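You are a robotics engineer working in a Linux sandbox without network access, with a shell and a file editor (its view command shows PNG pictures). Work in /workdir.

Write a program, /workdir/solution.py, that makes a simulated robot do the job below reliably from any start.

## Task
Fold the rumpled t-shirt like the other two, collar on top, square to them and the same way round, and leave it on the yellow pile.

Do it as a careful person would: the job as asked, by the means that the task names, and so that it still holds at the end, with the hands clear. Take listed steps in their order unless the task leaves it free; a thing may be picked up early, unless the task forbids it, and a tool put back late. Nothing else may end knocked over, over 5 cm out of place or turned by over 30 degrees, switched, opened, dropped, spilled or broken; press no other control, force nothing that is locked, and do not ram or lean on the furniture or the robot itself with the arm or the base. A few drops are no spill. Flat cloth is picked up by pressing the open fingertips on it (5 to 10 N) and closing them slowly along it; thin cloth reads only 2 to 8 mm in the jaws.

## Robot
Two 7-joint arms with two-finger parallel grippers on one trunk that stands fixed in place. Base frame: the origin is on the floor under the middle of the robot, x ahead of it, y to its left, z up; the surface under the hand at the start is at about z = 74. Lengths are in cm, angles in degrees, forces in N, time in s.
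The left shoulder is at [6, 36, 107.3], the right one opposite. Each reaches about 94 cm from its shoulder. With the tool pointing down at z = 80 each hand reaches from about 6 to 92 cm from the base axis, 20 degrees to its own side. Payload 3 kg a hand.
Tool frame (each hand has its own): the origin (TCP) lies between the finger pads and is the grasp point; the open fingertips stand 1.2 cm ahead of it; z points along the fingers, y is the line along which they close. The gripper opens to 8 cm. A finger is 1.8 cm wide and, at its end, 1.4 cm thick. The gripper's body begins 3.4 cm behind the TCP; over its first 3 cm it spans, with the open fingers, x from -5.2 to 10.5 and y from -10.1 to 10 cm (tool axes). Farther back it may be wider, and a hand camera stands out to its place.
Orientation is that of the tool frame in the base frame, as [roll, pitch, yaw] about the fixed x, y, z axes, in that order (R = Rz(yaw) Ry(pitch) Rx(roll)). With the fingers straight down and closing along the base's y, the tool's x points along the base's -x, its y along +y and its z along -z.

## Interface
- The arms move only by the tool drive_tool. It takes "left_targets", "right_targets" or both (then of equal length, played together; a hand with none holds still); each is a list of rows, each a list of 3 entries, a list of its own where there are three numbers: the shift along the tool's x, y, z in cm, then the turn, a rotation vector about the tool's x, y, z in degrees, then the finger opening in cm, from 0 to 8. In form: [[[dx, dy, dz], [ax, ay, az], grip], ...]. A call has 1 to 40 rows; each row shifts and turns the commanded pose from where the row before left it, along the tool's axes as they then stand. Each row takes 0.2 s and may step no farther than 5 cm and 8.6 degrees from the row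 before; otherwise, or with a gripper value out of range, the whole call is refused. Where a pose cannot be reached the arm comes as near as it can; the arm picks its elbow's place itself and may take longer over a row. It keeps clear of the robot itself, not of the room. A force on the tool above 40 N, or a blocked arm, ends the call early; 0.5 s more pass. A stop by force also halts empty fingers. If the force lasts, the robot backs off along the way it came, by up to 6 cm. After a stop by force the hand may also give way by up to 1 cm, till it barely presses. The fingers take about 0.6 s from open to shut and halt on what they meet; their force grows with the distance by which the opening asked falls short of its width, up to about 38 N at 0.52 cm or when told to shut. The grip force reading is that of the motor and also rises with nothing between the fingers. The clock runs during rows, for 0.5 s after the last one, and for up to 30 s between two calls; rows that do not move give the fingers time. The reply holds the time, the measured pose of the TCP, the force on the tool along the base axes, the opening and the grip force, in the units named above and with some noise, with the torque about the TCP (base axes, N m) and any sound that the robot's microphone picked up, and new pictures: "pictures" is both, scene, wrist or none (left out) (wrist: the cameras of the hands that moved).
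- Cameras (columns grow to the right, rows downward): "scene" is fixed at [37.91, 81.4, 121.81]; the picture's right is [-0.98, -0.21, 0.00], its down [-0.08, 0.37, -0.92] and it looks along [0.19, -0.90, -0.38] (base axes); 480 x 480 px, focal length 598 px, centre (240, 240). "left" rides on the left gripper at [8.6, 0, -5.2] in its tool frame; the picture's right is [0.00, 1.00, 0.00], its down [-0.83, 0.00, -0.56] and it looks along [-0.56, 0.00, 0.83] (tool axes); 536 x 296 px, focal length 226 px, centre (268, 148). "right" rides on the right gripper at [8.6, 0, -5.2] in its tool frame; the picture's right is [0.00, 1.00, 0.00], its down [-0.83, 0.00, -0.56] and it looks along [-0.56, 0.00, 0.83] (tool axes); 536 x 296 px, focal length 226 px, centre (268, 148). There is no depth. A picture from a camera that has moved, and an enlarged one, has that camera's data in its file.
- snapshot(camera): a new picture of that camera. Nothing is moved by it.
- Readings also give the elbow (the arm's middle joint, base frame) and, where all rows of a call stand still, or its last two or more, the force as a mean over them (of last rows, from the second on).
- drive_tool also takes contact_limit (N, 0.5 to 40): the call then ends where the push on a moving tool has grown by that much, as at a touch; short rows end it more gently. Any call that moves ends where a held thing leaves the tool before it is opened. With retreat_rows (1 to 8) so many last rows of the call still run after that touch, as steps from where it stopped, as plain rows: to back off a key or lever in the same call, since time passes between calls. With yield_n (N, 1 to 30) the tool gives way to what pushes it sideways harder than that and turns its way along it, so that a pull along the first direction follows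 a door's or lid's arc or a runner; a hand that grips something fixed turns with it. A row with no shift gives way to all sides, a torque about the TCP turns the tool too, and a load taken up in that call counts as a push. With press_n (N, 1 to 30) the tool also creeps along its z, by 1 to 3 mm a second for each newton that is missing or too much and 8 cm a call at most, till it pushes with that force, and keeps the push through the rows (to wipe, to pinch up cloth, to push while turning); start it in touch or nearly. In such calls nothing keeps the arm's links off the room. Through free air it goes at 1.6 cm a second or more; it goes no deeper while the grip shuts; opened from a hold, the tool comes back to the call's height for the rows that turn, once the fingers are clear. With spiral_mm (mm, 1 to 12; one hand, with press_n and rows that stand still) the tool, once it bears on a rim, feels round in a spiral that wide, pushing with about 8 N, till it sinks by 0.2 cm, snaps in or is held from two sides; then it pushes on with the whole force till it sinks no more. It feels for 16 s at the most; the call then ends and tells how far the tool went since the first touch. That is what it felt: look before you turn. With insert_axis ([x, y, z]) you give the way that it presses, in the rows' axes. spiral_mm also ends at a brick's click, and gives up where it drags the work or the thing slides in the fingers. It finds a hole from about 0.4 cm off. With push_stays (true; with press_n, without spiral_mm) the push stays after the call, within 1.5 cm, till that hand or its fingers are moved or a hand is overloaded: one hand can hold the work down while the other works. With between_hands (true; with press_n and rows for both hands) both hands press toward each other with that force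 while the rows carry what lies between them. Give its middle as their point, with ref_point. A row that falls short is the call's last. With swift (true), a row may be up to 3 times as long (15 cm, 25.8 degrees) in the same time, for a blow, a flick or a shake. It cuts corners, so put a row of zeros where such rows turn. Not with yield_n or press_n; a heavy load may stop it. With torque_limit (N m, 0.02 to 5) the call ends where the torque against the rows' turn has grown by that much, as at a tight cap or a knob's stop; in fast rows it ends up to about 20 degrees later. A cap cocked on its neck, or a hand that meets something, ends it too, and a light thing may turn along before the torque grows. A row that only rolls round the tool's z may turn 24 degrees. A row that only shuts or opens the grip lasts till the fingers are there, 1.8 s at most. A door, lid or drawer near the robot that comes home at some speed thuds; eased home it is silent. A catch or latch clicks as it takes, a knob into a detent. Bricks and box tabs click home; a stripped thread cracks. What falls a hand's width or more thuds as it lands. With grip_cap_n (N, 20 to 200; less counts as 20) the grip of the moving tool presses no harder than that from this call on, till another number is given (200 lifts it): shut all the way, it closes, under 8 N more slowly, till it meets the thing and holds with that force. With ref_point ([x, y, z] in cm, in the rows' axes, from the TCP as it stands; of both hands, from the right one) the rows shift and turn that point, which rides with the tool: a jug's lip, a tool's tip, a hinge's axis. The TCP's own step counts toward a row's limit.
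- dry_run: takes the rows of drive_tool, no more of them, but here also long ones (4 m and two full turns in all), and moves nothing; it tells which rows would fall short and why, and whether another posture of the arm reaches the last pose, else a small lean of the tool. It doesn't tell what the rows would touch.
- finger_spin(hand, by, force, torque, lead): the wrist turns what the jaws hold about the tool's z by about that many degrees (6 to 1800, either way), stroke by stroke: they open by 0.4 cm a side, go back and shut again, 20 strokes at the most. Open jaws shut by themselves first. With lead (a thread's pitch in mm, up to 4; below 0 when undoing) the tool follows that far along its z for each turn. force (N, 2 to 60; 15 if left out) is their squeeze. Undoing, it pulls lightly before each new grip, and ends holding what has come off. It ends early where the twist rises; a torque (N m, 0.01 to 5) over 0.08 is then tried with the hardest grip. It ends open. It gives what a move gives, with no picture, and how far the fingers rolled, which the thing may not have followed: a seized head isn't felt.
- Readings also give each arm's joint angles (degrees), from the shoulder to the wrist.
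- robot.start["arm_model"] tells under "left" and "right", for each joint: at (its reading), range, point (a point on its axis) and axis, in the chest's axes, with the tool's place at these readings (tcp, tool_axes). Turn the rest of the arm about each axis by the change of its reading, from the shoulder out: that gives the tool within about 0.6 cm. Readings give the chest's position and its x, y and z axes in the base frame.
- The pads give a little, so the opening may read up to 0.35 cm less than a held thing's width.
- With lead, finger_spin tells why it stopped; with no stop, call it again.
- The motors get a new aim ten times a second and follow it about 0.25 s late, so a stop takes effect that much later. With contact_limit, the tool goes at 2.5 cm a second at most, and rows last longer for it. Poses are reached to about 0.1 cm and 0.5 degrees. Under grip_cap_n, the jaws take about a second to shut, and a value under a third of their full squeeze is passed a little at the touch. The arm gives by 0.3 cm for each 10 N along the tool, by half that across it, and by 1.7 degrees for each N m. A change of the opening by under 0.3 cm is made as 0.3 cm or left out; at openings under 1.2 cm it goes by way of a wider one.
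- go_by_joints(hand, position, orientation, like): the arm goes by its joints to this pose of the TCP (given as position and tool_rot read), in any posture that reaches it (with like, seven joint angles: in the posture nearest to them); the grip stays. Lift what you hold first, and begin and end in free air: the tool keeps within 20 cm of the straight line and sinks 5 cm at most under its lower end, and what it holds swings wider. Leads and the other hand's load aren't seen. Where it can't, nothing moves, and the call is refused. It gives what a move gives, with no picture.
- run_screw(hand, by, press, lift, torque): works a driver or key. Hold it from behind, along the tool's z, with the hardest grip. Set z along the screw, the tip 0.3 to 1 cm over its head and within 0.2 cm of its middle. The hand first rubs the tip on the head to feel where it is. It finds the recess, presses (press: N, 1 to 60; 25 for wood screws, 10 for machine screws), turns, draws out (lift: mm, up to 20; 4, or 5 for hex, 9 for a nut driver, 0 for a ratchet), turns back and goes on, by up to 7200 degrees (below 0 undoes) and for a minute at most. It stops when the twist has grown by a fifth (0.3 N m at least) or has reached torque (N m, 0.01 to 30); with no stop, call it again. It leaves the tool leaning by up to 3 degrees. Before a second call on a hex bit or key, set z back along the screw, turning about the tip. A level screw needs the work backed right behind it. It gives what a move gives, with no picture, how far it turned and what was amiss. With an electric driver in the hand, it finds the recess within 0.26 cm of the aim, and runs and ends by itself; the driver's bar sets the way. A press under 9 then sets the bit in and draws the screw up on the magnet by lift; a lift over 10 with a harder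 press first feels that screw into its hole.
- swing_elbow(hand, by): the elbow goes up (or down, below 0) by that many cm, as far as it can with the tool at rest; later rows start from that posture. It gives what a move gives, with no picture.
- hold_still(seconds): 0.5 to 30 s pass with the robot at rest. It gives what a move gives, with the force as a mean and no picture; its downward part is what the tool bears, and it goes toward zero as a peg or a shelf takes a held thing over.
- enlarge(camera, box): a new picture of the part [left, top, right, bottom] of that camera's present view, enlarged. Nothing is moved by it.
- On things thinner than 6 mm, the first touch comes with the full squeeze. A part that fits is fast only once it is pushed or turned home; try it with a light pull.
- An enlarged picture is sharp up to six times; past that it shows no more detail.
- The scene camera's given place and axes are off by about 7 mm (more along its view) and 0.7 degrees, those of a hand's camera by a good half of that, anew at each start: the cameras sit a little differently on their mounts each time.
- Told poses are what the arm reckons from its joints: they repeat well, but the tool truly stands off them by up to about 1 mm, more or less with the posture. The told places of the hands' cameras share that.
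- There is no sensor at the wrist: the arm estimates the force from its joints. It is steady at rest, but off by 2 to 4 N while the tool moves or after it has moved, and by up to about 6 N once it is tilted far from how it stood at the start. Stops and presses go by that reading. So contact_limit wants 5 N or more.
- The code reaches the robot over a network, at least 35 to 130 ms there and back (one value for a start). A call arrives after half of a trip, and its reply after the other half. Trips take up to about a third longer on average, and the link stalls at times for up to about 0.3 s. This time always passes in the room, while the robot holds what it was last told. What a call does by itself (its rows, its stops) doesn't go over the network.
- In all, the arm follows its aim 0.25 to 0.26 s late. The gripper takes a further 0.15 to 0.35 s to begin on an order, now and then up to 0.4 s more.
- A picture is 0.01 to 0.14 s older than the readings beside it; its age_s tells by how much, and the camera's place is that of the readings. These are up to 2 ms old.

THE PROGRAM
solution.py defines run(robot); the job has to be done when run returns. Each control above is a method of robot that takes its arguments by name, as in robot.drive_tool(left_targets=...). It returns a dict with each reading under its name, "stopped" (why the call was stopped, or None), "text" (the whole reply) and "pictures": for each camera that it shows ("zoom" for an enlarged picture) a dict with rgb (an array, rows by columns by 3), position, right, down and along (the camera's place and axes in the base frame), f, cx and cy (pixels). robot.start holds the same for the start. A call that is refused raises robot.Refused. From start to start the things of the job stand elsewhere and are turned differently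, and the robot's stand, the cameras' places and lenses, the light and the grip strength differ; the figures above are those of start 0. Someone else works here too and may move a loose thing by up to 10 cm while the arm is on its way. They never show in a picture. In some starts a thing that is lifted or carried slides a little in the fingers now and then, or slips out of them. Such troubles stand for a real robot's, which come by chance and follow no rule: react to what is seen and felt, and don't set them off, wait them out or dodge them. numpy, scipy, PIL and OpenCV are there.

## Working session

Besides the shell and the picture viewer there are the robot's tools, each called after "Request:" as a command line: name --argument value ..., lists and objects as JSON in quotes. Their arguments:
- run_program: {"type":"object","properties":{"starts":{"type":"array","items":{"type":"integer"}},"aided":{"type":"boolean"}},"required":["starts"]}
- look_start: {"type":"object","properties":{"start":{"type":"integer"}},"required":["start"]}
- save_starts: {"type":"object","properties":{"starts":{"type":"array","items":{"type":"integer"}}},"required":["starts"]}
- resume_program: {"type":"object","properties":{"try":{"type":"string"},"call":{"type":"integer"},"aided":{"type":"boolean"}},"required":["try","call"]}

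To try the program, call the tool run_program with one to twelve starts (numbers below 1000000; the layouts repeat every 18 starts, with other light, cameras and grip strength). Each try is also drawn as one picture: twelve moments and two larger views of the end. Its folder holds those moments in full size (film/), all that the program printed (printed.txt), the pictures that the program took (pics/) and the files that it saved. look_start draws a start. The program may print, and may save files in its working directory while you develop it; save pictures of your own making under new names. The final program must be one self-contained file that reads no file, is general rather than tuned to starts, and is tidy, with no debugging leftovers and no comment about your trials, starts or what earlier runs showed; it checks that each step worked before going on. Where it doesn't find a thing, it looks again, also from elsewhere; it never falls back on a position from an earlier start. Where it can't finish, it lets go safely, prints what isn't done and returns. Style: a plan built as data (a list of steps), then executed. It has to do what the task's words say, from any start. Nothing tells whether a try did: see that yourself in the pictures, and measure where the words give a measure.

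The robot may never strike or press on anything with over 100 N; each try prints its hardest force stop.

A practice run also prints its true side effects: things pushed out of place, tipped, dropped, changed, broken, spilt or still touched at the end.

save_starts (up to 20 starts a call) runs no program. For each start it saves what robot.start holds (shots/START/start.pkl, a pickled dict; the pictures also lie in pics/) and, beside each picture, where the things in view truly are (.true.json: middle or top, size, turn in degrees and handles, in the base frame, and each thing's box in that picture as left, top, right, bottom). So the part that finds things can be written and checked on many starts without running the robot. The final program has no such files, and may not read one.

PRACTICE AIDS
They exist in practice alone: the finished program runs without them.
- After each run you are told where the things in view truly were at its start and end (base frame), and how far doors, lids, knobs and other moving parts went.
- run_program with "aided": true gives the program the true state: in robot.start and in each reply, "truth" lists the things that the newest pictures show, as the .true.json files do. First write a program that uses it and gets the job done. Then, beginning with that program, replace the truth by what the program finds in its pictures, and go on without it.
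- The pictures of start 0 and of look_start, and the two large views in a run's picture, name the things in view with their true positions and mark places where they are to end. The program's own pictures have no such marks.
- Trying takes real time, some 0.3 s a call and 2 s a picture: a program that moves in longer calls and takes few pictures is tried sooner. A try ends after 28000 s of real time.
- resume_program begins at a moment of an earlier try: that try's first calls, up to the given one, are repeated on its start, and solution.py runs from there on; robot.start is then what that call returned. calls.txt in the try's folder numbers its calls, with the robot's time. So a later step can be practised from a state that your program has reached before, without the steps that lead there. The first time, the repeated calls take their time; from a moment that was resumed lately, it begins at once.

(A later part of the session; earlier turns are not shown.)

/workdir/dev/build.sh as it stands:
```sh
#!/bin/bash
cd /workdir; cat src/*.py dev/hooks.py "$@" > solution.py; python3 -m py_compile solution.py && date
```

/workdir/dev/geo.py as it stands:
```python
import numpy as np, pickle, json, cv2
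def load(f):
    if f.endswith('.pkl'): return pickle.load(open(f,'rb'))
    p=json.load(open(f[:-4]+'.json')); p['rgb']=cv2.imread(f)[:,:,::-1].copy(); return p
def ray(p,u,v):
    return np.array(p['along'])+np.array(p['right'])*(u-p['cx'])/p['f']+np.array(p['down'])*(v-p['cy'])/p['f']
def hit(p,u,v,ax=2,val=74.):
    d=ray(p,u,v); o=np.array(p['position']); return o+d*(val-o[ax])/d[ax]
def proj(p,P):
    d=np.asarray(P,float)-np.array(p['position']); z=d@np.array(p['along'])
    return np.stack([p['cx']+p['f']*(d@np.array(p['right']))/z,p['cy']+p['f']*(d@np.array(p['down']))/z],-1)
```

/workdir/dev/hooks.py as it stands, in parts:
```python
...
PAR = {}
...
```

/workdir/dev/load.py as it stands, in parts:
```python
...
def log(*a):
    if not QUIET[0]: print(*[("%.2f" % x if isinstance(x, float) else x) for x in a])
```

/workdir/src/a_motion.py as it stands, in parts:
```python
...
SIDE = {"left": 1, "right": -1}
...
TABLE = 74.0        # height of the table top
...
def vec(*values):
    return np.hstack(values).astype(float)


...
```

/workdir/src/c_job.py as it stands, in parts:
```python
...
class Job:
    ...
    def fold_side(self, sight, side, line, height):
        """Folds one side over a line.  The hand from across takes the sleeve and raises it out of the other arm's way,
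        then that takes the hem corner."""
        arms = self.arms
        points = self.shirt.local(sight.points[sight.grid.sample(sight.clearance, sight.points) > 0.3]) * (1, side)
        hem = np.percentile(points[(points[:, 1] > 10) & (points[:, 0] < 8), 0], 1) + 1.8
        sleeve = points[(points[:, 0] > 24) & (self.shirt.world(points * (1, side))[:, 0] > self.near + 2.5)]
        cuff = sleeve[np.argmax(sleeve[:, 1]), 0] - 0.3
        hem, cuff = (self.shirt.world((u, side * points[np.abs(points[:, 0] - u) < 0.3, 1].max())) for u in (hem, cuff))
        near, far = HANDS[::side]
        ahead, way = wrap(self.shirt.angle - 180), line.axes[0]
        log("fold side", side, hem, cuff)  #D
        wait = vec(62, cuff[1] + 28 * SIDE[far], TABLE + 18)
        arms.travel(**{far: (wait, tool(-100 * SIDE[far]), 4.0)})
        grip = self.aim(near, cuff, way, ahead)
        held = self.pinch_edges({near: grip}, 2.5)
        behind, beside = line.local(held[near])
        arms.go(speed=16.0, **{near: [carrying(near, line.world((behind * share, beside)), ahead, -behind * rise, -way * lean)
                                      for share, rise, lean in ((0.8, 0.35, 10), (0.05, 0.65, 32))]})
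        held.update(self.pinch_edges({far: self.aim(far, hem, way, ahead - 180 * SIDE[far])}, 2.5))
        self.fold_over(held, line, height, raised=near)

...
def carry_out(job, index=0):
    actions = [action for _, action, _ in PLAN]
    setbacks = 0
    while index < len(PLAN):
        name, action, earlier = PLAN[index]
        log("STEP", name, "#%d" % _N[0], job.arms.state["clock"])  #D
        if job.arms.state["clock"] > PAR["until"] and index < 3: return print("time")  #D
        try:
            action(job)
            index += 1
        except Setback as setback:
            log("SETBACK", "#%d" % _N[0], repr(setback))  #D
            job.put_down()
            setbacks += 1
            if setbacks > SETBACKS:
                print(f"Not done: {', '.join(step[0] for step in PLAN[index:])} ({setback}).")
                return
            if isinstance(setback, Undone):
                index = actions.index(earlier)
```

```bash
cd /workdir && cat src/b_vision.py src/b_wshape.py src/b_xholds.py
```

```text
# ---------------------------------------------------------------- pictures

class Grid:
    """A map of a horizontal rectangle; its rows run along x, its columns along y."""

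    def __init__(self, low, high, cell=0.2):
        self.low, self.cell = vec(low), cell
        axes = [np.arange(a, b, cell) for a, b in zip(low, high)]
        self.xy = np.stack(np.meshgrid(*axes, indexing="ij"), -1)
        self.shape = self.xy.shape[:2]

    def index(self, points):
        return (np.asarray(points) - self.low) / self.cell

    def fill(self, polygon):
        mask = np.zeros(self.shape, np.uint8)
        cv2.fillPoly(mask, [np.round(self.index(polygon)[:, ::-1] * 16).astype(np.int32)], 1, shift=4)
        return mask > 0

    def sample(self, image, points):
        return ndimage.map_coordinates(image, np.moveaxis(self.index(points), -1, 0), order=1, mode="nearest")

    def depth(self, mask):
        """Signed distance from the outline of a mask, positive inside."""
        inside = ndimage.distance_transform_edt(mask)
        outside = ndimage.distance_transform_edt(~mask)
        return np.where(mask, inside - 0.5, 0.5 - outside) * self.cell

    def blobs(self, mask, least=15.0):
        """Connected parts of a mask, the largest first."""
        labels, count = ndimage.label(mask)
        areas = np.bincount(labels.ravel())[1:] * self.cell ** 2
        return [labels == i + 1 for i in np.argsort(-areas) if areas[i] >= least]

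    def outline(self, mask):
        contours, _ = cv2.findContours(mask.astype(np.uint8), cv2.RETR_EXTERNAL, cv2.CHAIN_APPROX_NONE)
        return max(contours, key=len)[:, 0, ::-1] * self.cell + self.low


class View:
    """A picture of a hand's camera."""

    def __init__(self, picture):
        self.rgb = np.asarray(picture["rgb"], np.float32)
        self.origin = vec(picture["position"])
        self.axes = np.array([picture["right"], picture["down"], picture["along"]], float)
        self.focal = picture["f"]
        self.centre = vec(picture["cx"], picture["cy"]) - 0.5

    def project(self, points):
        local = (points - self.origin) @ self.axes.T
        return local[..., :2] / np.maximum(local[..., 2:], 1e-3) * self.focal + self.centre

    def rays(self, pixels):
        slopes = (pixels - self.centre) / self.focal
        return np.concatenate([slopes, np.ones_like(slopes[..., :1])], -1) @ self.axes

    def rectify(self, grid, height):
        """The picture laid on a grid at that height, and which cells the open fingers leave in view."""
        pixels = self.project(np.dstack([grid.xy, np.full(grid.shape, height)])).astype(np.float32)
        rgb = cv2.remap(self.rgb, pixels[..., 0], pixels[..., 1], cv2.INTER_LINEAR, borderMode=cv2.BORDER_REPLICATE)
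        right, down = np.moveaxis((pixels - self.centre) / self.focal, -1, 0)
        seen = np.all((pixels >= 1) & (pixels <= vec(self.rgb.shape[1::-1]) - 2), -1)
        return rgb, seen & ~((down > 0.27) & (np.abs(right) > 0.33) & (np.abs(right) < 0.1 + 1.8 * down))


class Sight:
    """The shirt on a map of the table; cells that are hidden or off the table may be cloth or not."""

    def __init__(self, grid, rgb, mask, seen):
        self.grid, self.rgb, self.mask, self.seen = grid, rgb, mask, seen
        self.points = grid.xy[mask]
        self.depths = grid.depth(mask)
        self.room = grid.depth(mask | ~seen)
        self.clearance = grid.depth(seen)
        outline = grid.outline(mask)
        self.outline = outline[self.in_view(outline)]

    def in_view(self, points):
        return self.grid.sample(self.clearance, points) > 0.7

    def depth(self, points):
        return self.grid.sample(self.depths, np.atleast_2d(points))


def yellowness(rgb):
    """How much blue is lacking; shade hardly changes it."""
    smooth = cv2.GaussianBlur(rgb, (0, 0), 0.7) + 4
    return np.log(smooth[..., 1] / smooth[..., 2])


def cloth_mask(rgb, valid):
    """Yellow cloth with the paint spots on it, told from the bare table by its colour."""
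    score = yellowness(rgb)
    if valid.sum() < 100:
        return np.zeros_like(valid)
    bare = np.percentile(score[valid], 12)
    strong = valid & (score > bare + 0.4)
    if strong.sum() < 30:
        return np.zeros_like(valid)
    plain = valid & (score < bare + 0.2)
    mask = valid & (score > np.median(score[plain]) * 0.58 + np.median(score[strong]) * 0.42)
    return ndimage.binary_opening(ndimage.binary_fill_holes(mask), iterations=1)


def table_edges(views):
    """The table's near, right and left edge, as the strongest straight steps in brightness."""
    grid = Grid((16, -125), (80, 95), 0.4)
    steps = []
    for view in views:
        rgb, seen = view.rectify(grid, TABLE)
        light = cv2.GaussianBlur(np.log(rgb.mean(2) + 8), (0, 0), 1.0)
        cloth = yellowness(rgb) > np.median(yellowness(rgb)[seen]) + 0.35
        seen = ndimage.binary_erosion(seen, iterations=4) & (grid.depth(cloth) < -3.5)
        steps.append([np.where(seen, np.clip(g, -0.03, 0.03), np.nan) for g in np.gradient(light)])

    def profile(axis, span):
        stack = np.concatenate([np.compress(span, s[axis], 1 - axis) for s in steps], 1 - axis)
        count = np.isfinite(stack).sum(1 - axis)
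        return np.nansum(stack, 1 - axis) / np.maximum(count, 30), count

    xs, ys = grid.xy[:, 0, 0], grid.xy[0, :, 1]
    near = xs[np.argmax(profile(0, np.abs(ys + 15) < 60)[0] * (xs > 21))]
    rise, count = profile(1, (xs > near + 2) & (xs < near + 26))
    inside = ys[np.argmax(ndimage.uniform_filter1d(np.nansum([s[0][np.abs(xs - near) < 0.7].sum(0) for s in steps], 0), 200))]
    edges = []
    for side in (-1, 1):
        fall = -side * rise * (side * (ys - inside) > 15)
        found = np.flatnonzero(fall > 0.016)
        if len(found):
            first = ys[found][np.argmin(np.abs(ys[found] - inside))]
            edges.append(ys[np.argmax(fall * (np.abs(ys - first) < 1.5))])
        else:
            edges.append(side * np.max(side * ys[count > 15]))
    return near, edges[0], edges[1]


def rectangle(points):
    """The least rectangle round points: a frame in its middle, with x along its length and ahead, and its size."""
    middle, (a, b), angle = cv2.minAreaRect(np.float32(points))
    return Frame(middle, wrap(2 * (angle if a > b else angle + 90)) / 2), vec(max(a, b), min(a, b))


def corners(size):
    return np.array([[1, 1], [-1, 1], [-1, -1], [1, -1]]) * size / 2


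def tip_of(grid, mask, direction):
    """The outermost point of a mask in a direction, and the way from there into the cloth."""
    points = grid.xy[mask]
    reach = points @ direction
    tip = points[np.argmax(reach)]
    tip = points[(reach > reach.max() - 0.3) & (np.linalg.norm(points - tip, axis=1) < 1.5)].mean(0)
    return tip, unit(points[np.linalg.norm(points - tip, axis=1) < 4.5].mean(0) - tip)



def edge_near(view, point, way, height=0.4):
    """Where the cloth begins on the line through a point, in a close view."""
    steps, offsets = np.meshgrid(np.arange(-3.5, 3.55, 0.1), np.arange(-0.7, 0.75, 0.1))
    places = point + steps[..., None] * way + offsets[..., None] * across(way)
    pixels = np.float32(view.project(np.dstack([places, np.full(steps.shape, TABLE + height)])))
    score = np.median(yellowness(cv2.remap(view.rgb, pixels[..., 0], pixels[..., 1], cv2.INTER_LINEAR)), 0)
    bare, cloth = np.percentile(score[:30], 15), np.percentile(score[-30:], 70)
    if cloth - bare < 0.25:
        raise Setback("the edge of the shirt is not where it was")
    inside = score > (cloth + bare) / 2
    return point + way * steps[0, np.argmin(np.cumsum(inside - 0.5))]


def hanging_length(view, grip):
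    """How far the cloth hangs below a grip, seen from the side."""
    sideways = vec(across(unit(grip[:2] - view.origin[:2])), 0)
    drops, shifts = np.meshgrid(np.arange(5, grip[2] - TABLE + 3, 0.25), np.arange(-14, 14, 0.25), indexing="ij")
    pixels = np.float32(view.project(grip + shifts[..., None] * sideways - drops[..., None] * vec(0, 0, 1)))
    rgb = cv2.remap(view.rgb, pixels[..., 0], pixels[..., 1], cv2.INTER_LINEAR)
    labels, count = ndimage.label(cloth_mask(rgb, rgb.sum(2) > 0))
    if not count:
        raise Setback("the shirt does not hang from the hand")
    return float(drops[labels == 1 + np.argmax(np.bincount(labels.ravel())[1:])].max())

# ---------------------------------------------------------------- the shape of a t-shirt

# Half of the flat outline: (distance from the hem, distance from the middle line).
HEM, ARMPIT, CUFF_LOW, CUFF_HIGH, SHOULDER, NECK, NAPE = HALF = np.array(
    [[0, 16.1], [28.2, 15.0], [23.6, 20.0], [31.2, 25.4], [38.8, 14.6], [42.3, 5.3], [41.2, 0]])
MIDDLE = vec(22, 0)
MIRROR = vec(1, -1)
PATTERN = np.vstack([HALF, HALF[-2::-1] * MIRROR])
PATTERN_GRID = Grid((-20, -45), (65, 45), 0.25)
PATTERN_DEPTH = PATTERN_GRID.depth(PATTERN_GRID.fill(PATTERN))


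def densely(polygon, step=1.0):
    """Points along a closed polygon."""
    ends = np.roll(polygon, -1, 0)
    return np.vstack([np.linspace(a, b, int(np.ceil(norm(b - a) / step)), endpoint=False) for a, b in zip(polygon, ends)])


class Shape:
    """The pattern as it lies on the table: placed in a frame, the part to the right of a crease folded over."""

    def __init__(self, values):
        self.frame = Frame(values[:2], values[2])
        angle, offset = values[3:] if len(values) > 3 else (0, -80)
        self.crease = Frame(MIDDLE + heading(angle + 90) * offset, angle)

    def world(self, points):
        local = self.crease.local(points)
        return self.frame.world(self.crease.world(np.stack([local[..., 0], np.abs(local[..., 1])], -1)))

    def way(self, direction, flap):
        """Where a direction in one part of the pattern points on the table."""
        return (direction @ self.crease.axes.T * MIRROR ** flap) @ self.crease.axes @ self.frame.axes

    def flap(self, point):
        """0 for a point of the pattern that lies in the larger part, 1 for one that is folded over."""
        return int(self.crease.local(point)[1] < 0)

    def layers(self, points):
        """How deep points of the table lie within each of the two parts."""
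        local = self.crease.local(self.frame.local(points))
        return np.array([np.minimum(PATTERN_GRID.sample(PATTERN_DEPTH, self.crease.world(local * flip)), local[..., 1])
                         for flip in (1, MIRROR)])


def flat_guesses(grid, mask):
    """The places where the flat pattern overlaps best with a mask."""
    cells = Grid(grid.xy[mask].mean(0) - 48, grid.xy[mask].mean(0) + 48, 1.5)
    seen = np.float32(grid.sample(np.pad(mask[1:-1, 1:-1], 1).astype(float), cells.xy)) - 0.3
    patch = Grid((-36, -36), (36.1, 36.1), cells.cell)
    found = []
    for angle in range(0, 360, 6):
        turned = Frame((0, 0), angle)
        shape = np.float32(patch.fill(turned.world(PATTERN - MIDDLE)))
        _, score, _, (column, row) = cv2.minMaxLoc(cv2.matchTemplate(seen, shape, cv2.TM_CCORR))
        found.append((score / shape.sum(), vec(cells.xy[row, column] + 36 - turned.world(MIDDLE), angle)))
    return best_apart(found, 2, 3)


def folded_guesses(grid, mask, edge):
    """The creases along a straight side of a mask whose folded shapes overlap best with it."""
    cells = Grid((-60, 0), (60, 55), 1.5)
    inner = PATTERN_GRID.xy[::4, ::4][PATTERN_DEPTH[::4, ::4] > 0]
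    middle = edge.local(grid.xy[mask])[:, 0].mean()
    seen = grid.sample(np.pad(mask[1:-1, 1:-1], 1).astype(float), edge.world(cells.xy + vec(middle, 0) + 0.75)) > 0.5
    found = []
    for angle in range(0, 360, 4):
        turned = Frame(MIDDLE, angle).local(inner)
        for offset in np.arange(*np.percentile(turned[:, 1], [4, 52]), 1.5):
            shape = np.zeros(cells.shape, bool)
            shape[tuple(cells.index(np.c_[turned[:, 0], np.abs(turned[:, 1] - offset)]).astype(int).T)] = True
            shift = int(round(np.nonzero(shape)[0].mean() - np.nonzero(seen)[0].mean()))
            shape = np.roll(shape, -shift, 0)
            crease = Frame(MIDDLE + heading(angle + 90) * offset, angle)
            origin = edge.world(crease.local((0, 0)) + vec(middle - shift * cells.cell, 0))
            found.append(((shape & seen).sum() / (shape | seen).sum(), vec(origin, edge.angle - angle, angle, offset)))
    return best_apart(found, 3, 4)


def best_apart(found, index, count):
    """The best of some scored guesses whose angles differ."""
    chosen = []
    for _, guess in sorted(found, key=lambda f: -f[0]):
        if len(chosen) < count and all(abs(wrap(guess[index] - other[index])) > 15 for other in chosen):
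            chosen.append(guess)
    return chosen


def straight_sides(outline):
    """Frames along the longest straight sides of an outline, with the inside to their left."""
    hull = cv2.approxPolyDP(cv2.convexHull(np.float32(outline)), 1.2, True)[:, 0]
    sides = []
    for a, b in sorted(zip(hull, np.roll(hull, -1, 0)), key=lambda side: -norm(side[1] - side[0]))[:3]:
        if norm(b - a) > 24:
            inward = Frame(a, bearing(b - a)).local(outline)[:, 1].mean() > 0
            sides.append(Frame(a, bearing(b - a)) if inward else Frame(b, bearing(a - b)))
    return sides


def fit_shape(sight, guesses):
    """The shape that fits best, starting from some guesses; its match is the share of the outline that it explains."""
    grid, outline, rim = sight.grid, sight.outline[::4], densely(PATTERN)

    def misfit(values):
        shape = Shape(values)
        return np.r_[shape.layers(outline).max(0), np.minimum(grid.sample(sight.room, shape.world(rim)), 0)]

    fits = [optimize.least_squares(misfit, guess, loss="cauchy", f_scale=0.6, max_nfev=25, x_scale=[1, 1, 2, 2, 1][:len(guess)])
            for guess in guesses]
    best = min(fits, key=lambda fit: fit.cost)
    shape = Shape(best.x)
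    shape.match = float(np.mean(np.abs(best.fun[:len(outline)]) < 1.0))
    return shape


def find_shape(sight):
    """How the shirt lies: flat, or else folded over once."""
    flat = fit_shape(sight, flat_guesses(sight.grid, sight.mask))
    guesses = [guess for side in straight_sides(sight.outline) for guess in folded_guesses(sight.grid, sight.mask, side)]
    if flat.match > 0.72 or not guesses:
        return flat
    return max(flat, fit_shape(sight, guesses), key=lambda shape: shape.match)


def is_face_up(sight, shape):
    """Whether the print shows on the larger part of the shirt; None if too little of the chest is uncovered to tell."""
    u, v = np.moveaxis(shape.frame.local(sight.grid.xy), -1, 0)
    layers = shape.layers(sight.grid.xy)
    chest = (np.abs(u - 22) < 11) & (np.abs(v) < 9) & (layers[0] > 1) & (layers[1] < -1) & (sight.depths > 2)
    if chest.sum() * sight.grid.cell ** 2 < 250:
        return None
    score = yellowness(sight.rgb)[chest]
    log("print", (score < np.median(score) * 0.6).sum() * sight.grid.cell ** 2)  #D
    return bool((score < np.median(score) * 0.6).sum() * sight.grid.cell ** 2 > 1.0)


def edge_agrees(sight, shape, points, tolerance=1.3):
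    """The share of these points of the pattern's edge that lie on the outline, of those in view."""
    places = shape.world(points)
    places = places[sight.in_view(places)]
    return float(np.mean(np.abs(sight.depth(places)) < tolerance)) if len(places) else 1.0


def is_flat(sight, shape):
    """Whether the body lies spread out, with both sleeves beside it."""
    rim = densely(PATTERN)
    hem, flanks = rim[rim[:, 0] < 0.1], rim[(rim[:, 0] > 0.1) & (rim[:, 0] < 21)]
    top = rim[(rim[:, 0] > 38) & (np.abs(rim[:, 1]) < 12)]
    u, v = shape.frame.local(sight.points).T
    sleeves = [np.sum((u > 18) & (v * side > 16.5)) * sight.grid.cell ** 2 for side in (1, -1)]
    agreement = [edge_agrees(sight, shape, part, slack) for part, slack in ((hem, 1.5), (flanks, 1.3), (top, 2.0))]
    log("flat?", np.array(agreement) * 100, np.array(sleeves))  #D
    return min(agreement) > 0.8 and min(sleeves) > 25

# ---------------------------------------------------------------- where to hold the shirt

# Pairs of points of the pattern from which it hangs flat: (direction that then points up, first holds, second holds).
ALONG_TOP = np.array([[36.2, 15.2], [37.2, 13.4], [35.0, 16.9], [37.9, 11.8], [33.8, 18.5], [38.5, 10.2], [32.3, 20.4],
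                      [30.8, 22.3], [39.1, 8.6], [39.7, 7.0]])
ON_SLEEVE = np.array([[30.8, 22.3], [33.8, 18.5], [26.2, 19.8]])
HEM_HOLD = vec(1.2, 14.1)
CORNER_HOLD = vec(2.0, 14.7)
BY_HEM = [(vec(-1, 0), [HEM_HOLD], [HEM_HOLD * MIRROR])]
BY_SIDE = [(vec(0, side), ON_SLEEVE * (1, side), [CORNER_HOLD * (1, side)]) for side in (1, -1)]
BY_SHOULDERS = [(vec(1, 0), ALONG_TOP, ALONG_TOP * MIRROR)]
JAWS = 3.6   # opening of the fingers for a pinch


class Holds:
    """Two points of the pattern, one for each hand, and where they lie on the table."""

    def __init__(self, shape, up, left, right):
        self.up = up
        self.sideways = across(up) * np.sign((left - right) @ across(up))
        self.points = {"left": left, "right": right}
        self.places = {h: shape.world(p) for h, p in self.points.items()}
        self.yaws = {h: bearing(shape.way(-self.sideways * SIDE[h], shape.flap(p))) for h, p in self.points.items()}
        self.ways = {h: shape.way(-up, shape.flap(p)) for h, p in self.points.items()}
        self.turn = wrap(bearing(self.places["left"] - self.places["right"]) - 90)

    def within_reach(self):
        return (abs(self.turn) < 115 and norm(self.places["left"] - self.places["right"]) > 19
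                and all(pinching(h, self.places[h], self.yaws[h])[1] < 0.3 for h in HANDS))


def lies_free(sight, shape, point, up):
    """Whether the fingers find one flat piece of the shirt, and no other, at a point near the pattern's edge."""
    fingers = shape.world(point + np.outer(np.linspace(-0.6, 0.6, 5) * JAWS, up))
    rim = densely(PATTERN)
    return (abs(shape.crease.local(point)[1]) > 3.5 and sight.in_view(fingers).all()
            and shape.layers(fingers)[1 - shape.flap(point)].max() < -0.3 and sight.depth(fingers[2])[0] > 0.3
            and edge_agrees(sight, shape, rim[np.linalg.norm(rim - point, axis=1) < 3.5], 1.6) > 0.6)


def free_holds(sight, shape, pairs):
    """The holds of these pairs that can be taken, the best first."""
    found = []
    for up, *lists in pairs:
        firsts, seconds = ([(rank, p) for rank, p in enumerate(points) if lies_free(sight, shape, p, up)] for points in lists)
        for (rank, first), (other_rank, second) in itertools.product(firsts, seconds):
            for holds in (Holds(shape, up, first, second), Holds(shape, up, second, first)):
                if holds.within_reach():
                    found.append((rank + other_rank + abs(holds.turn) / 20, holds))
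    return [holds for _, holds in sorted(found, key=lambda f: f[0])]


def diagonal_holds(sight, shape):
    """A hem corner at the end of the crease and the free cuff across from it: {hand: (place, yaw)}, or None."""
    for side in (1, -1):
        corner, cuff = HEM * (1, -side), vec(30.6, 22.8 * side)
        if abs(shape.crease.local(corner)[1]) < 4 and abs(shape.crease.local(cuff)[1]) > 3.5:
            tip, inward = tip_of(sight.grid, sight.mask, unit(shape.world(corner) - shape.world(cuff)))
            pull = shape.way(unit(ARMPIT * (1, side) - cuff), shape.flap(cuff))
            grips = sorted([(tip + 2.7 * inward, bearing(inward)), (shape.world(cuff), bearing(pull))], key=lambda g: -g[0][1])
            if sight.depth(shape.world(cuff))[0] > 0.5 and all(pinching(h, *g)[1] < 0.3 for h, g in zip(HANDS, grips)):
                return dict(zip(HANDS, grips))
    return None
```

```bash
cd /workdir && cat dev/load.py dev/peeks.py dev/shapes.py dev/gl.sh dev/allp.py; nproc; free -g; ls runs 2>/dev/null | tail -5; ls
```

```text
import sys,glob,json,re,os,pickle
sys.path.insert(0,'/workdir/dev')
import geo
from PIL import Image
for _f in sorted(glob.glob('/workdir/src/*.py')): exec(compile(open(_f).read(),_f,'exec'))
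np.set_printoptions(precision=1,suppress=True,linewidth=200)
def pics(run): return sorted(f for f in glob.glob(f'/workdir/runs/{run}/pics/*.png') if '/000_' not in f)
def V(f): return View(geo.load(f))
def up(im): return np.ascontiguousarray(np.clip(im,0,255).astype(np.uint8)[::-1,::-1])
def tile(ims,cols,out='/workdir/view/m.png'):
    h=max(i.shape[0] for i in ims); w=max(i.shape[1] for i in ims); rows=(len(ims)+cols-1)//cols
    W=np.zeros((rows*(h+2),cols*(w+2),3),np.uint8)
    for k,i in enumerate(ims): W[k//cols*(h+2):k//cols*(h+2)+i.shape[0],k%cols*(w+2):k%cols*(w+2)+i.shape[1]]=i
    Image.fromarray(W).save(out)
def label(im,t):
    cv2.putText(im,str(t),(3,14),cv2.FONT_HERSHEY_SIMPLEX,.45,(255,0,0),1,cv2.LINE_AA); return im
def P(run,n=None):
    fs=sorted(glob.glob(f'/workdir/runs/{run}/p[0-9]*.pkl'))
    if n is None: return fs
    return pickle.load(open(fs[n] if n<0 else glob.glob(f'/workdir/runs/{run}/p{n:03d}_*.pkl')[0],'rb'))
def tshirt(p):
    for t in p.get('truth') or []:
        if 'own_corners' in t: return t
def topdown(p,centre=None,r=32,cell=.17,z=74.4,marks=True):
    t=tshirt(p)
    if centre is None: centre=vec(t['centre'][:2])
    g=Grid(centre-r,centre+r,cell); rgb,seen=View(p).rectify(g,z); im=np.clip(rgb,0,255).astype(np.uint8)
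    if t and marks:
        for q,c in zip(t['own_corners']+[t['neck']],[(255,0,0),(255,0,0),(0,0,255),(0,0,255),(0,160,0)]):
            i=g.index(vec(q[:2])); cv2.circle(im,(int(i[1]),int(i[0])),3,c,-1)
    return up(im)
def mkjob(run,n=None):
    j=Job.__new__(Job); f=sorted(glob.glob(f'/workdir/runs/{run}/job*.pkl')); f=f[0] if n is None else [g for g in f if g.endswith('%03d.pkl'%n)][0]
    j.__dict__.update({k: (Frame(*v[1:]) if isinstance(v, tuple) and isinstance(v[0], str) else v) for k, v in pickle.load(open(f,'rb')).items()})
    if isinstance(j.pile,tuple): j.pile,j.pile_size=Frame(j.pile[0],wrap(2*bearing(j.pile[2]))/2),j.pile[1][::-1]
    return j
def canvas(p,c,r=32,cell=.17,z=74.4):
    G=Grid(c-r,c+r,cell); return G,np.clip(View(p).rectify(G,z)[0],0,255).astype(np.uint8)
def dots(im,G,pts,col=(0,0,255),r=0):
    for q in G.index(np.array(pts).reshape(-1,2)): cv2.circle(im,(int(round(q[1])),int(round(q[0]))),r,col,-1)
# layout: near, right, left, pile x, y, collar direction
LAY={0:(30,-86,44.6,51.5,-29.6,-31),1:(30.2,-76.6,54.2,55,-22.1,29),2:(34.8,-90,40.2,64,-38.4,33),3:(35.6,-120,9.8,56.5,-65.6,24),4:(39.6,-88,45,60.7,-36.2,28),5:(26.4,-90.6,39.4,51.3,-34,5),
6:(30,-77,53.8,57.4,-18.3,-16),7:(35.2,-71,59,61.3,-20,24),8:(40.4,-81,49,63.2,-21.7,10),9:(40.4,-86,43.8,65.7,-31.3,5),10:(29.6,-93,35.2,57.6,-43.6,4),11:(45.2,-81,49.4,66.8,-29,22),
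14:(24.8,-77,54.6,48,-18.6,21),15:(45.6,-91,39.4,65.5,-33.6,-8),16:(30,-91,39.8,48.5,-40.6,23),17:(45,-88,42,67.1,-31.2,4)}

_N=[0]; PAR={}; QUIET=[0]
def log(*a):
    if not QUIET[0]: print(*[("%.2f" % x if isinstance(x, float) else x) for x in a])
exec(open('/workdir/dev/load.py').read())
r=sys.argv[1]; ims=[]
for l in open(f'/workdir/runs/{r}/log.txt'):
    m=re.match(r'(SHAPE|SHOW|PEEK) #(\d+) ?(.*)',l)
    if m:
        p=P(r,int(m[2]))
        if m[1]=='PEEK': im=np.ascontiguousarray(p['rgb'][:,68:468]) if p['rgb'].shape[1]>500 else cv2.resize(p['rgb'],(400,400))
        else:
            rad=float(sys.argv[3]) if len(sys.argv)>3 else 28; im=topdown(p,cell=rad/200,r=rad)
        ims.append(label(im,'#%s %s'%(m[2],m[3][:40])))
tile(ims,int(sys.argv[2]) if len(sys.argv)>2 else 4)
exec(open('/workdir/dev/load.py').read())
# every overview (#n of a SHAPE / measured line) of a run, top-down
run=sys.argv[1]; cell=float(sys.argv[2]) if len(sys.argv)>2 else .25; cols=int(sys.argv[3]) if len(sys.argv)>3 else 6
ims=[]
for d in sorted(glob.glob(f'/workdir/runs/{run}_*'),key=lambda d:int(d.split('start')[1])):
    r=os.path.basename(d)
    for l in open(d+'/log.txt'):
        m=re.match(r'(SHAPE|SHOW) #(\d+) ?(\S*)',l)
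        if m:
            p=P(r,int(m[2])); ims.append(label(topdown(p,cell=cell,r=30),'s%s #%s %s'%(r.split('start')[1],m[2],m[3])))
tile(ims,cols)
#!/bin/bash
# trouble lines of a batch
for d in $(ls -d /workdir/runs/$1_start* | sort -t t -k3 -n); do echo "== ${d##*/}"; grep -E "AT |!!|SETBACK|Error|by joints" $d/log.txt | sed -E 's/np.float64//g; s/array//g; s/ hand out of reach, approached as far as the arm can//g; s/([0-9]\.[0-9])[0-9]+/\1/g; s/; the commanded pose is now the measured one//; s/ \(1 is at the shoulder\)//g; s/row [0-9]+ \(row/(row/g' | cut -c1-170 | head -${2:-6}; done
exec(open('/workdir/dev/load.py').read())
r=sys.argv[1]; ims=[]
want=[int(x) for x in sys.argv[3:]]
for f in P(r):
    n=int(os.path.basename(f)[1:4])
    if want and n not in want: continue
    p=pickle.load(open(f,'rb')); im=p['rgb']
    im=np.ascontiguousarray(im) if im.shape[1]>500 else cv2.resize(im,(296,296))
    ims.append(label(im,os.path.basename(f)))
tile(ims,int(sys.argv[2]))
2
               total        used        free      shared  buff/cache   available
Mem:               3           0           3           0           0           3
Swap:              0           0           0
026_start14
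026_start15
026_start2
026_start3
026_start8
__pycache__
dev
old
pics
runs
shots
solution.py
src
start0
view
```

```bash
cd /workdir && python3 - <<'E'
import re
p='src/c_job.py'; s=open(p).read()
s=s.replace("wait = vec(62, cuff[1] + 28 * SIDE[far], TABLE + 18)","wait = vec(57, cuff[1] + 35 * SIDE[far], TABLE + 18)")
s=s.replace("""        if job.arms.state["clock"] > PAR["until"] and index < 3: return print("time")  #D
""","""        if job.arms.state["clock"] > PAR["until"] + 100 * (index >= 3): return print("time")  #D
""")
open(p,'w').write(s)
E
cat > dev/e13.py <<'E'
def run(robot):
    global SETBACKS
    SETBACKS = 5
    seed = int(abs(robot.start["left_position"][0]) * 100 + abs(robot.start["right_position"][1]) * 100)
    PAR.update(hem_dip=bool(seed % 2), crease_dip=bool(seed // 2 % 2), until=160)
    log("PAR", PAR)
    try:
        carry_out(Job(robot))
    except Exception:
        log(traceback.format_exc())
E
Q=1 python3 dev/mock.py 0 2>&1 | tail -5; dev/build.sh dev/e13.py
```

```text
sim time 176
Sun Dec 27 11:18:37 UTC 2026
```

Request:
run_program --starts '[0,1,2,4,5,6,8,9,10,14,15,16]' --aided true

```text
start 0: the program ran to its end; ended at 256 s after 145 calls; force stops 0; side effects: none; picture: runs/027_start0/film.png
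truly, at the start (base frame, cm): yellow pile top [52.2, -29.4, 78.0], turned -122.0 degrees; yellow t-shirt middle [70.3, 33.3, 76.2], its own corners (two of the hem, then the upper outer ends) [[75.0, 36.3, 74.3], [69.9, 32.7, 74.2], [66.2, 39.0, 74.1], [76.2, 22.5, 74.2]], the middle of its top edge [66.2, 29.2, 74.2], 22% lying open; yellow pile middle [51.5, -29.6, 77.1], turned -121.0 degrees; folded yellow t-shirt middle [52.4, -29.3, 75.0], turned -123.0 degrees
truly, at the end (base frame, cm): yellow pile top [52.2, -29.4, 78.0], turned -122.0 degrees; yellow t-shirt middle [49.5, -27.6, 79.4], its own corners (two of the hem, then the upper outer ends) [[59.5, -25.5, 78.4], [51.5, -37.9, 79.4], [50.3, -30.1, 80.0], [58.8, -26.5, 79.5]], the middle of its top edge [61.1, -33.2, 78.3], 33% lying open; yellow pile middle [51.5, -29.6, 77.1], turned -121.0 degrees; folded yellow t-shirt middle [52.4, -29.3, 75.0], turned -123.0 degrees

start 1: the program ran to its end; ended at 178 s after 97 calls; force stops 0; side effects: none; picture: runs/027_start1/film.png
truly, at the start (base frame, cm): yellow pile top [55.3, -21.4, 78.0], turned -63.0 degrees; yellow t-shirt middle [68.4, 38.2, 76.2], its own corners (two of the hem, then the upper outer ends) [[72.7, 41.8, 74.3], [68.1, 37.6, 74.2], [63.6, 43.4, 74.1], [75.5, 28.2, 74.2]], the middle of its top edge [64.8, 33.7, 74.2], 22% lying open; yellow pile middle [55.0, -22.1, 77.1], turned -61.0 degrees; folded yellow t-shirt middle [55.7, -21.6, 75.0], turned -64.0 degrees
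truly, at the end (base frame, cm): yellow pile top [55.3, -21.4, 78.0], turned -63.0 degrees; yellow t-shirt middle [61.8, 9.6, 74.7], its own corners (two of the hem, then the upper outer ends) [[41.9, 25.2, 74.8], [39.5, -3.7, 74.2], [69.5, -12.8, 75.3], [67.6, 29.3, 75.1]], the middle of its top edge [79.9, 9.4, 74.2], 85% lying open; yellow pile middle [55.0, -22.1, 77.1], turned -61.0 degrees; folded yellow t-shirt middle [55.7, -21.6, 75.0], turned -64.0 degrees
time

start 2: the program ran to its end; ended at 189 s after 111 calls; force stops 0; side effects: none; picture: runs/027_start2/film.png
truly, at the start (base frame, cm): yellow pile top [64.1, -37.7, 78.0], turned -59.0 degrees; yellow t-shirt middle [70.8, 23.4, 76.2], its own corners (two of the hem, then the upper outer ends) [[75.8, 25.9, 74.3], [70.4, 22.8, 74.2], [67.3, 29.5, 74.1], [75.6, 12.1, 74.2]], the middle of its top edge [66.3, 19.8, 74.2], 22% lying open; yellow pile middle [64.0, -38.4, 77.1], turned -57.0 degrees; folded yellow t-shirt middle [64.5, -37.8, 75.0], turned -60.0 degrees
truly, at the end (base frame, cm): yellow pile top [64.1, -37.7, 78.0], turned -59.0 degrees; yellow t-shirt middle [63.1, -2.2, 74.6], its own corners (two of the hem, then the upper outer ends) [[42.7, 10.3, 74.2], [47.1, -19.4, 74.6], [69.5, -23.6, 74.8], [70.3, 23.9, 75.0]], the middle of its top edge [60.1, 0.1, 74.6], 67% lying open; yellow pile middle [64.0, -38.4, 77.1], turned -57.0 degrees; folded yellow t-shirt middle [64.5, -37.8, 75.0], turned -60.0 degrees
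time

start 4: the program ran to its end; ended at 172 s after 99 calls; force stops 0; side effects: none; picture: runs/027_start4/film.png
truly, at the start (base frame, cm): yellow pile top [60.9, -35.6, 78.0], turned -63.0 degrees; yellow t-shirt middle [74.3, 27.3, 76.2], its own corners (two of the hem, then the upper outer ends) [[79.3, 29.7, 74.3], [73.9, 26.7, 74.2], [70.9, 33.5, 74.1], [78.9, 15.9, 74.1]], the middle of its top edge [69.8, 23.8, 74.2], 22% lying open; yellow pile middle [60.7, -36.2, 77.1], turned -62.0 degrees; folded yellow t-shirt middle [61.3, -35.7, 75.0], turned -64.0 degrees
truly, at the end (base frame, cm): yellow pile top [60.9, -35.6, 78.0], turned -63.0 degrees; yellow t-shirt middle [65.8, 4.2, 74.8], its own corners (two of the hem, then the upper outer ends) [[57.0, -1.3, 74.9], [72.1, -19.7, 74.2], [48.2, -7.8, 74.1], [75.9, 29.6, 75.3]], the middle of its top edge [56.2, 15.4, 74.1], 62% lying open; yellow pile middle [60.7, -36.2, 77.1], turned -62.0 degrees; folded yellow t-shirt middle [61.3, -35.7, 75.0], turned -64.0 degrees
time

start 5: the program ran to its end; ended at 183 s after 108 calls; force stops 0; side effects: none; picture: runs/027_start5/film.png
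truly, at the start (base frame, cm): yellow pile top [51.8, -33.5, 78.0], turned -86.0 degrees; yellow t-shirt middle [64.2, 20.4, 76.2], its own corners (two of the hem, then the upper outer ends) [[69.6, 21.8, 74.3], [63.7, 20.0, 74.2], [62.2, 27.1, 74.1], [66.4, 8.3, 74.2]], the middle of its top edge [59.1, 17.9, 74.2], 22% lying open; yellow pile middle [51.3, -34.0, 77.1], turned -85.0 degrees; folded yellow t-shirt middle [52.5, -33.2, 75.0], turned -87.0 degrees
truly, at the end (base frame, cm): yellow pile top [51.8, -33.5, 78.0], turned -86.0 degrees; yellow t-shirt middle [54.2, -2.6, 74.7], its own corners (two of the hem, then the upper outer ends) [[62.5, 24.1, 76.0], [41.2, 5.1, 75.2], [54.7, -23.7, 74.6], [38.1, 5.0, 74.1]], the middle of its top edge [49.6, -18.2, 74.2], 56% lying open; yellow pile middle [51.3, -34.0, 77.1], turned -85.0 degrees; folded yellow t-shirt middle [52.5, -33.2, 75.0], turned -87.0 degrees
time

start 6: the program ran to its end; ended at 175 s after 104 calls; force stops 0; side effects: none; picture: runs/027_start6/film.png
truly, at the start (base frame, cm): yellow pile top [58.0, -18.0, 78.0], turned -107.0 degrees; yellow t-shirt middle [73.0, 36.0, 76.2], its own corners (two of the hem, then the upper outer ends) [[78.3, 37.9, 74.3], [72.6, 35.5, 74.2], [70.3, 42.5, 74.1], [76.3, 24.2, 74.1]], the middle of its top edge [68.1, 33.0, 74.2], 22% lying open; yellow pile middle [57.4, -18.3, 77.1], turned -106.0 degrees; folded yellow t-shirt middle [58.4, -18.2, 75.0], turned -109.0 degrees
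truly, at the end (base frame, cm): yellow pile top [58.2, -18.3, 78.0], turned -109.0 degrees; yellow t-shirt middle [55.1, 6.8, 77.5], its own corners (two of the hem, then the upper outer ends) [[58.5, 16.7, 74.2], [52.5, 5.6, 76.6], [49.6, 13.6, 74.8], [53.6, 4.5, 74.1]], the middle of its top edge [51.0, 8.3, 78.6], 15% lying open; yellow pile middle [57.6, -18.6, 77.1], turned -107.0 degrees; folded yellow t-shirt middle [58.4, -18.3, 75.0], turned -109.0 degrees
time

start 8: the program ran to its end; ended at 187 s after 109 calls; force stops 0; side effects: none; picture: runs/027_start8/film.png
truly, at the start (base frame, cm): yellow pile top [63.7, -21.2, 78.0], turned -82.0 degrees; yellow t-shirt middle [78.3, 34.7, 76.2], its own corners (two of the hem, then the upper outer ends) [[82.3, 38.6, 74.3], [78.1, 34.1, 74.2], [73.2, 39.6, 74.1], [86.2, 25.3, 74.2]], the middle of its top edge [75.1, 29.9, 74.2], 22% lying open; yellow pile middle [63.2, -21.7, 77.1], turned -80.0 degrees; folded yellow t-shirt middle [64.3, -20.5, 75.0], turned -83.0 degrees
truly, at the end (base frame, cm): yellow pile top [63.7, -21.2, 78.0], turned -82.0 degrees; yellow t-shirt middle [55.5, 11.2, 74.3], its own corners (two of the hem, then the upper outer ends) [[77.6, 26.9, 75.1], [77.8, -3.4, 75.1], [43.7, -3.9, 75.8], [41.5, 28.6, 75.4]], the middle of its top edge [37.9, 10.9, 70.9], 91% lying open; yellow pile middle [63.2, -21.7, 77.1], turned -80.0 degrees; folded yellow t-shirt middle [64.3, -20.5, 75.0], turned -83.0 degrees
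time

start 9: the program ran to its end; ended at 192 s after 111 calls; force stops 0; side effects: none; picture: runs/027_start9/film.png
truly, at the start (base frame, cm): yellow pile top [66.2, -30.8, 78.0], turned -87.0 degrees; yellow t-shirt middle [76.0, 33.2, 76.2], its own corners (two of the hem, then the upper outer ends) [[81.3, 34.8, 74.3], [75.5, 32.7, 74.2], [73.6, 39.8, 74.1], [78.7, 21.2, 74.2]], the middle of its top edge [70.9, 30.3, 74.2], 22% lying open; yellow pile middle [65.7, -31.3, 77.1], turned -85.0 degrees; folded yellow t-shirt middle [66.9, -30.6, 75.0], turned -88.0 degrees
truly, at the end (base frame, cm): yellow pile top [66.3, -30.9, 78.0], turned -88.0 degrees; yellow t-shirt middle [67.4, 1.3, 74.6], its own corners (two of the hem, then the upper outer ends) [[47.1, 17.0, 74.2], [47.7, -14.4, 75.2], [77.0, -21.2, 75.8], [75.4, 26.0, 75.6]], the middle of its top edge [70.0, 0.7, 74.6], 74% lying open; yellow pile middle [65.8, -31.4, 77.1], turned -87.0 degrees; folded yellow t-shirt middle [66.9, -30.6, 75.0], turned -88.0 degrees
time

start 10: the program ran to its end; ended at 180 s after 111 calls; force stops 0; side effects: none; picture: runs/027_start10/film.png
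truly, at the start (base frame, cm): yellow pile top [58.1, -43.1, 78.0], turned -87.0 degrees; yellow t-shirt middle [67.7, 16.2, 76.2], its own corners (two of the hem, then the upper outer ends) [[73.3, 16.5, 74.3], [67.1, 15.9, 74.2], [67.0, 23.2, 74.1], [67.4, 3.9, 74.2]], the middle of its top edge [62.1, 14.7, 74.2], 22% lying open; yellow pile middle [57.6, -43.6, 77.1], turned -86.0 degrees; folded yellow t-shirt middle [58.9, -43.0, 75.0], turned -89.0 degrees
truly, at the end (base frame, cm): yellow pile top [58.1, -43.1, 78.0], turned -87.0 degrees; yellow t-shirt middle [60.7, 1.2, 74.8], its own corners (two of the hem, then the upper outer ends) [[60.7, 21.3, 74.2], [49.4, 3.9, 76.7], [62.1, -22.2, 74.6], [47.4, 14.3, 74.2]], the middle of its top edge [51.3, -9.4, 74.2], 49% lying open; yellow pile middle [57.6, -43.6, 77.1], turned -86.0 degrees; folded yellow t-shirt middle [58.9, -43.0, 75.0], turned -89.0 degrees
time

start 14: the program ran to its end; ended at 167 s after 93 calls; force stops 0; side effects: none; picture: runs/027_start14/film.png
truly, at the start (base frame, cm): yellow pile top [48.3, -18.0, 78.0], turned -70.0 degrees; yellow t-shirt middle [64.1, 38.1, 76.2], its own corners (two of the hem, then the upper outer ends) [[68.9, 40.9, 74.3], [63.8, 37.5, 74.2], [60.2, 44.0, 74.1], [69.6, 27.1, 74.1]], the middle of its top edge [59.9, 34.2, 74.2], 22% lying open; yellow pile middle [48.0, -18.6, 77.1], turned -69.0 degrees; folded yellow t-shirt middle [48.8, -17.8, 75.0], turned -72.0 degrees
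truly, at the end (base frame, cm): yellow pile top [48.3, -18.0, 78.0], turned -70.0 degrees; yellow t-shirt middle [46.4, 14.6, 74.5], its own corners (two of the hem, then the upper outer ends) [[69.0, 29.7, 75.1], [68.0, 0.2, 75.5], [35.8, -8.7, 74.7], [34.8, 33.3, 74.1]], the middle of its top edge [27.3, 14.8, 74.6], 91% lying open; yellow pile middle [48.0, -18.6, 77.1], turned -69.0 degrees; folded yellow t-shirt middle [48.8, -17.8, 75.0], turned -72.0 degrees
time

start 15: the program ran to its end; ended at 167 s after 98 calls; force stops 0; side effects: none; picture: runs/027_start15/film.png
truly, at the start (base frame, cm): yellow pile top [66.1, -33.2, 78.0], turned -99.0 degrees; yellow t-shirt middle [81.4, 20.5, 76.2], its own corners (two of the hem, then the upper outer ends) [[86.7, 22.1, 74.3], [80.9, 20.0, 74.2], [78.9, 27.1, 74.1], [84.2, 8.5, 74.1]], the middle of its top edge [76.3, 17.6, 74.2], 22% lying open; yellow pile middle [65.5, -33.6, 77.1], turned -98.0 degrees; folded yellow t-shirt middle [66.5, -34.0, 75.0], turned -100.0 degrees
truly, at the end (base frame, cm): yellow pile top [66.1, -33.2, 78.0], turned -99.0 degrees; yellow t-shirt middle [60.6, 2.7, 74.3], its own corners (two of the hem, then the upper outer ends) [[82.9, 19.7, 74.7], [83.7, -11.8, 75.3], [47.3, -14.9, 74.3], [46.7, 16.8, 75.7]], the middle of its top edge [43.1, 2.3, 70.9], 92% lying open; yellow pile middle [65.5, -33.6, 77.1], turned -98.0 degrees; folded yellow t-shirt middle [66.5, -34.0, 75.0], turned -100.0 degrees
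time

start 16: the program ran to its end; ended at 176 s after 101 calls; force stops 0; side effects: none; picture: runs/027_start16/film.png
truly, at the start (base frame, cm): yellow pile top [48.8, -39.9, 78.0], turned -68.0 degrees; yellow t-shirt middle [64.3, 25.8, 76.2], its own corners (two of the hem, then the upper outer ends) [[69.8, 26.7, 74.3], [63.7, 25.3, 74.2], [62.8, 32.6, 74.1], [65.5, 13.5, 74.2]], the middle of its top edge [58.9, 23.6, 74.2], 22% lying open; yellow pile middle [48.5, -40.6, 77.1], turned -67.0 degrees; folded yellow t-shirt middle [49.2, -39.8, 75.0], turned -70.0 degrees
truly, at the end (base frame, cm): yellow pile top [48.8, -39.9, 78.0], turned -68.0 degrees; yellow t-shirt middle [48.1, -3.2, 74.4], its own corners (two of the hem, then the upper outer ends) [[60.8, 17.4, 74.7], [37.1, 19.4, 74.2], [27.7, -12.3, 68.7], [60.3, -13.9, 76.0]], the middle of its top edge [47.8, -21.9, 74.2], 88% lying open; yellow pile middle [48.5, -40.6, 77.1], turned -67.0 degrees; folded yellow t-shirt middle [49.2, -39.8, 75.0], turned -70.0 degrees
time
```

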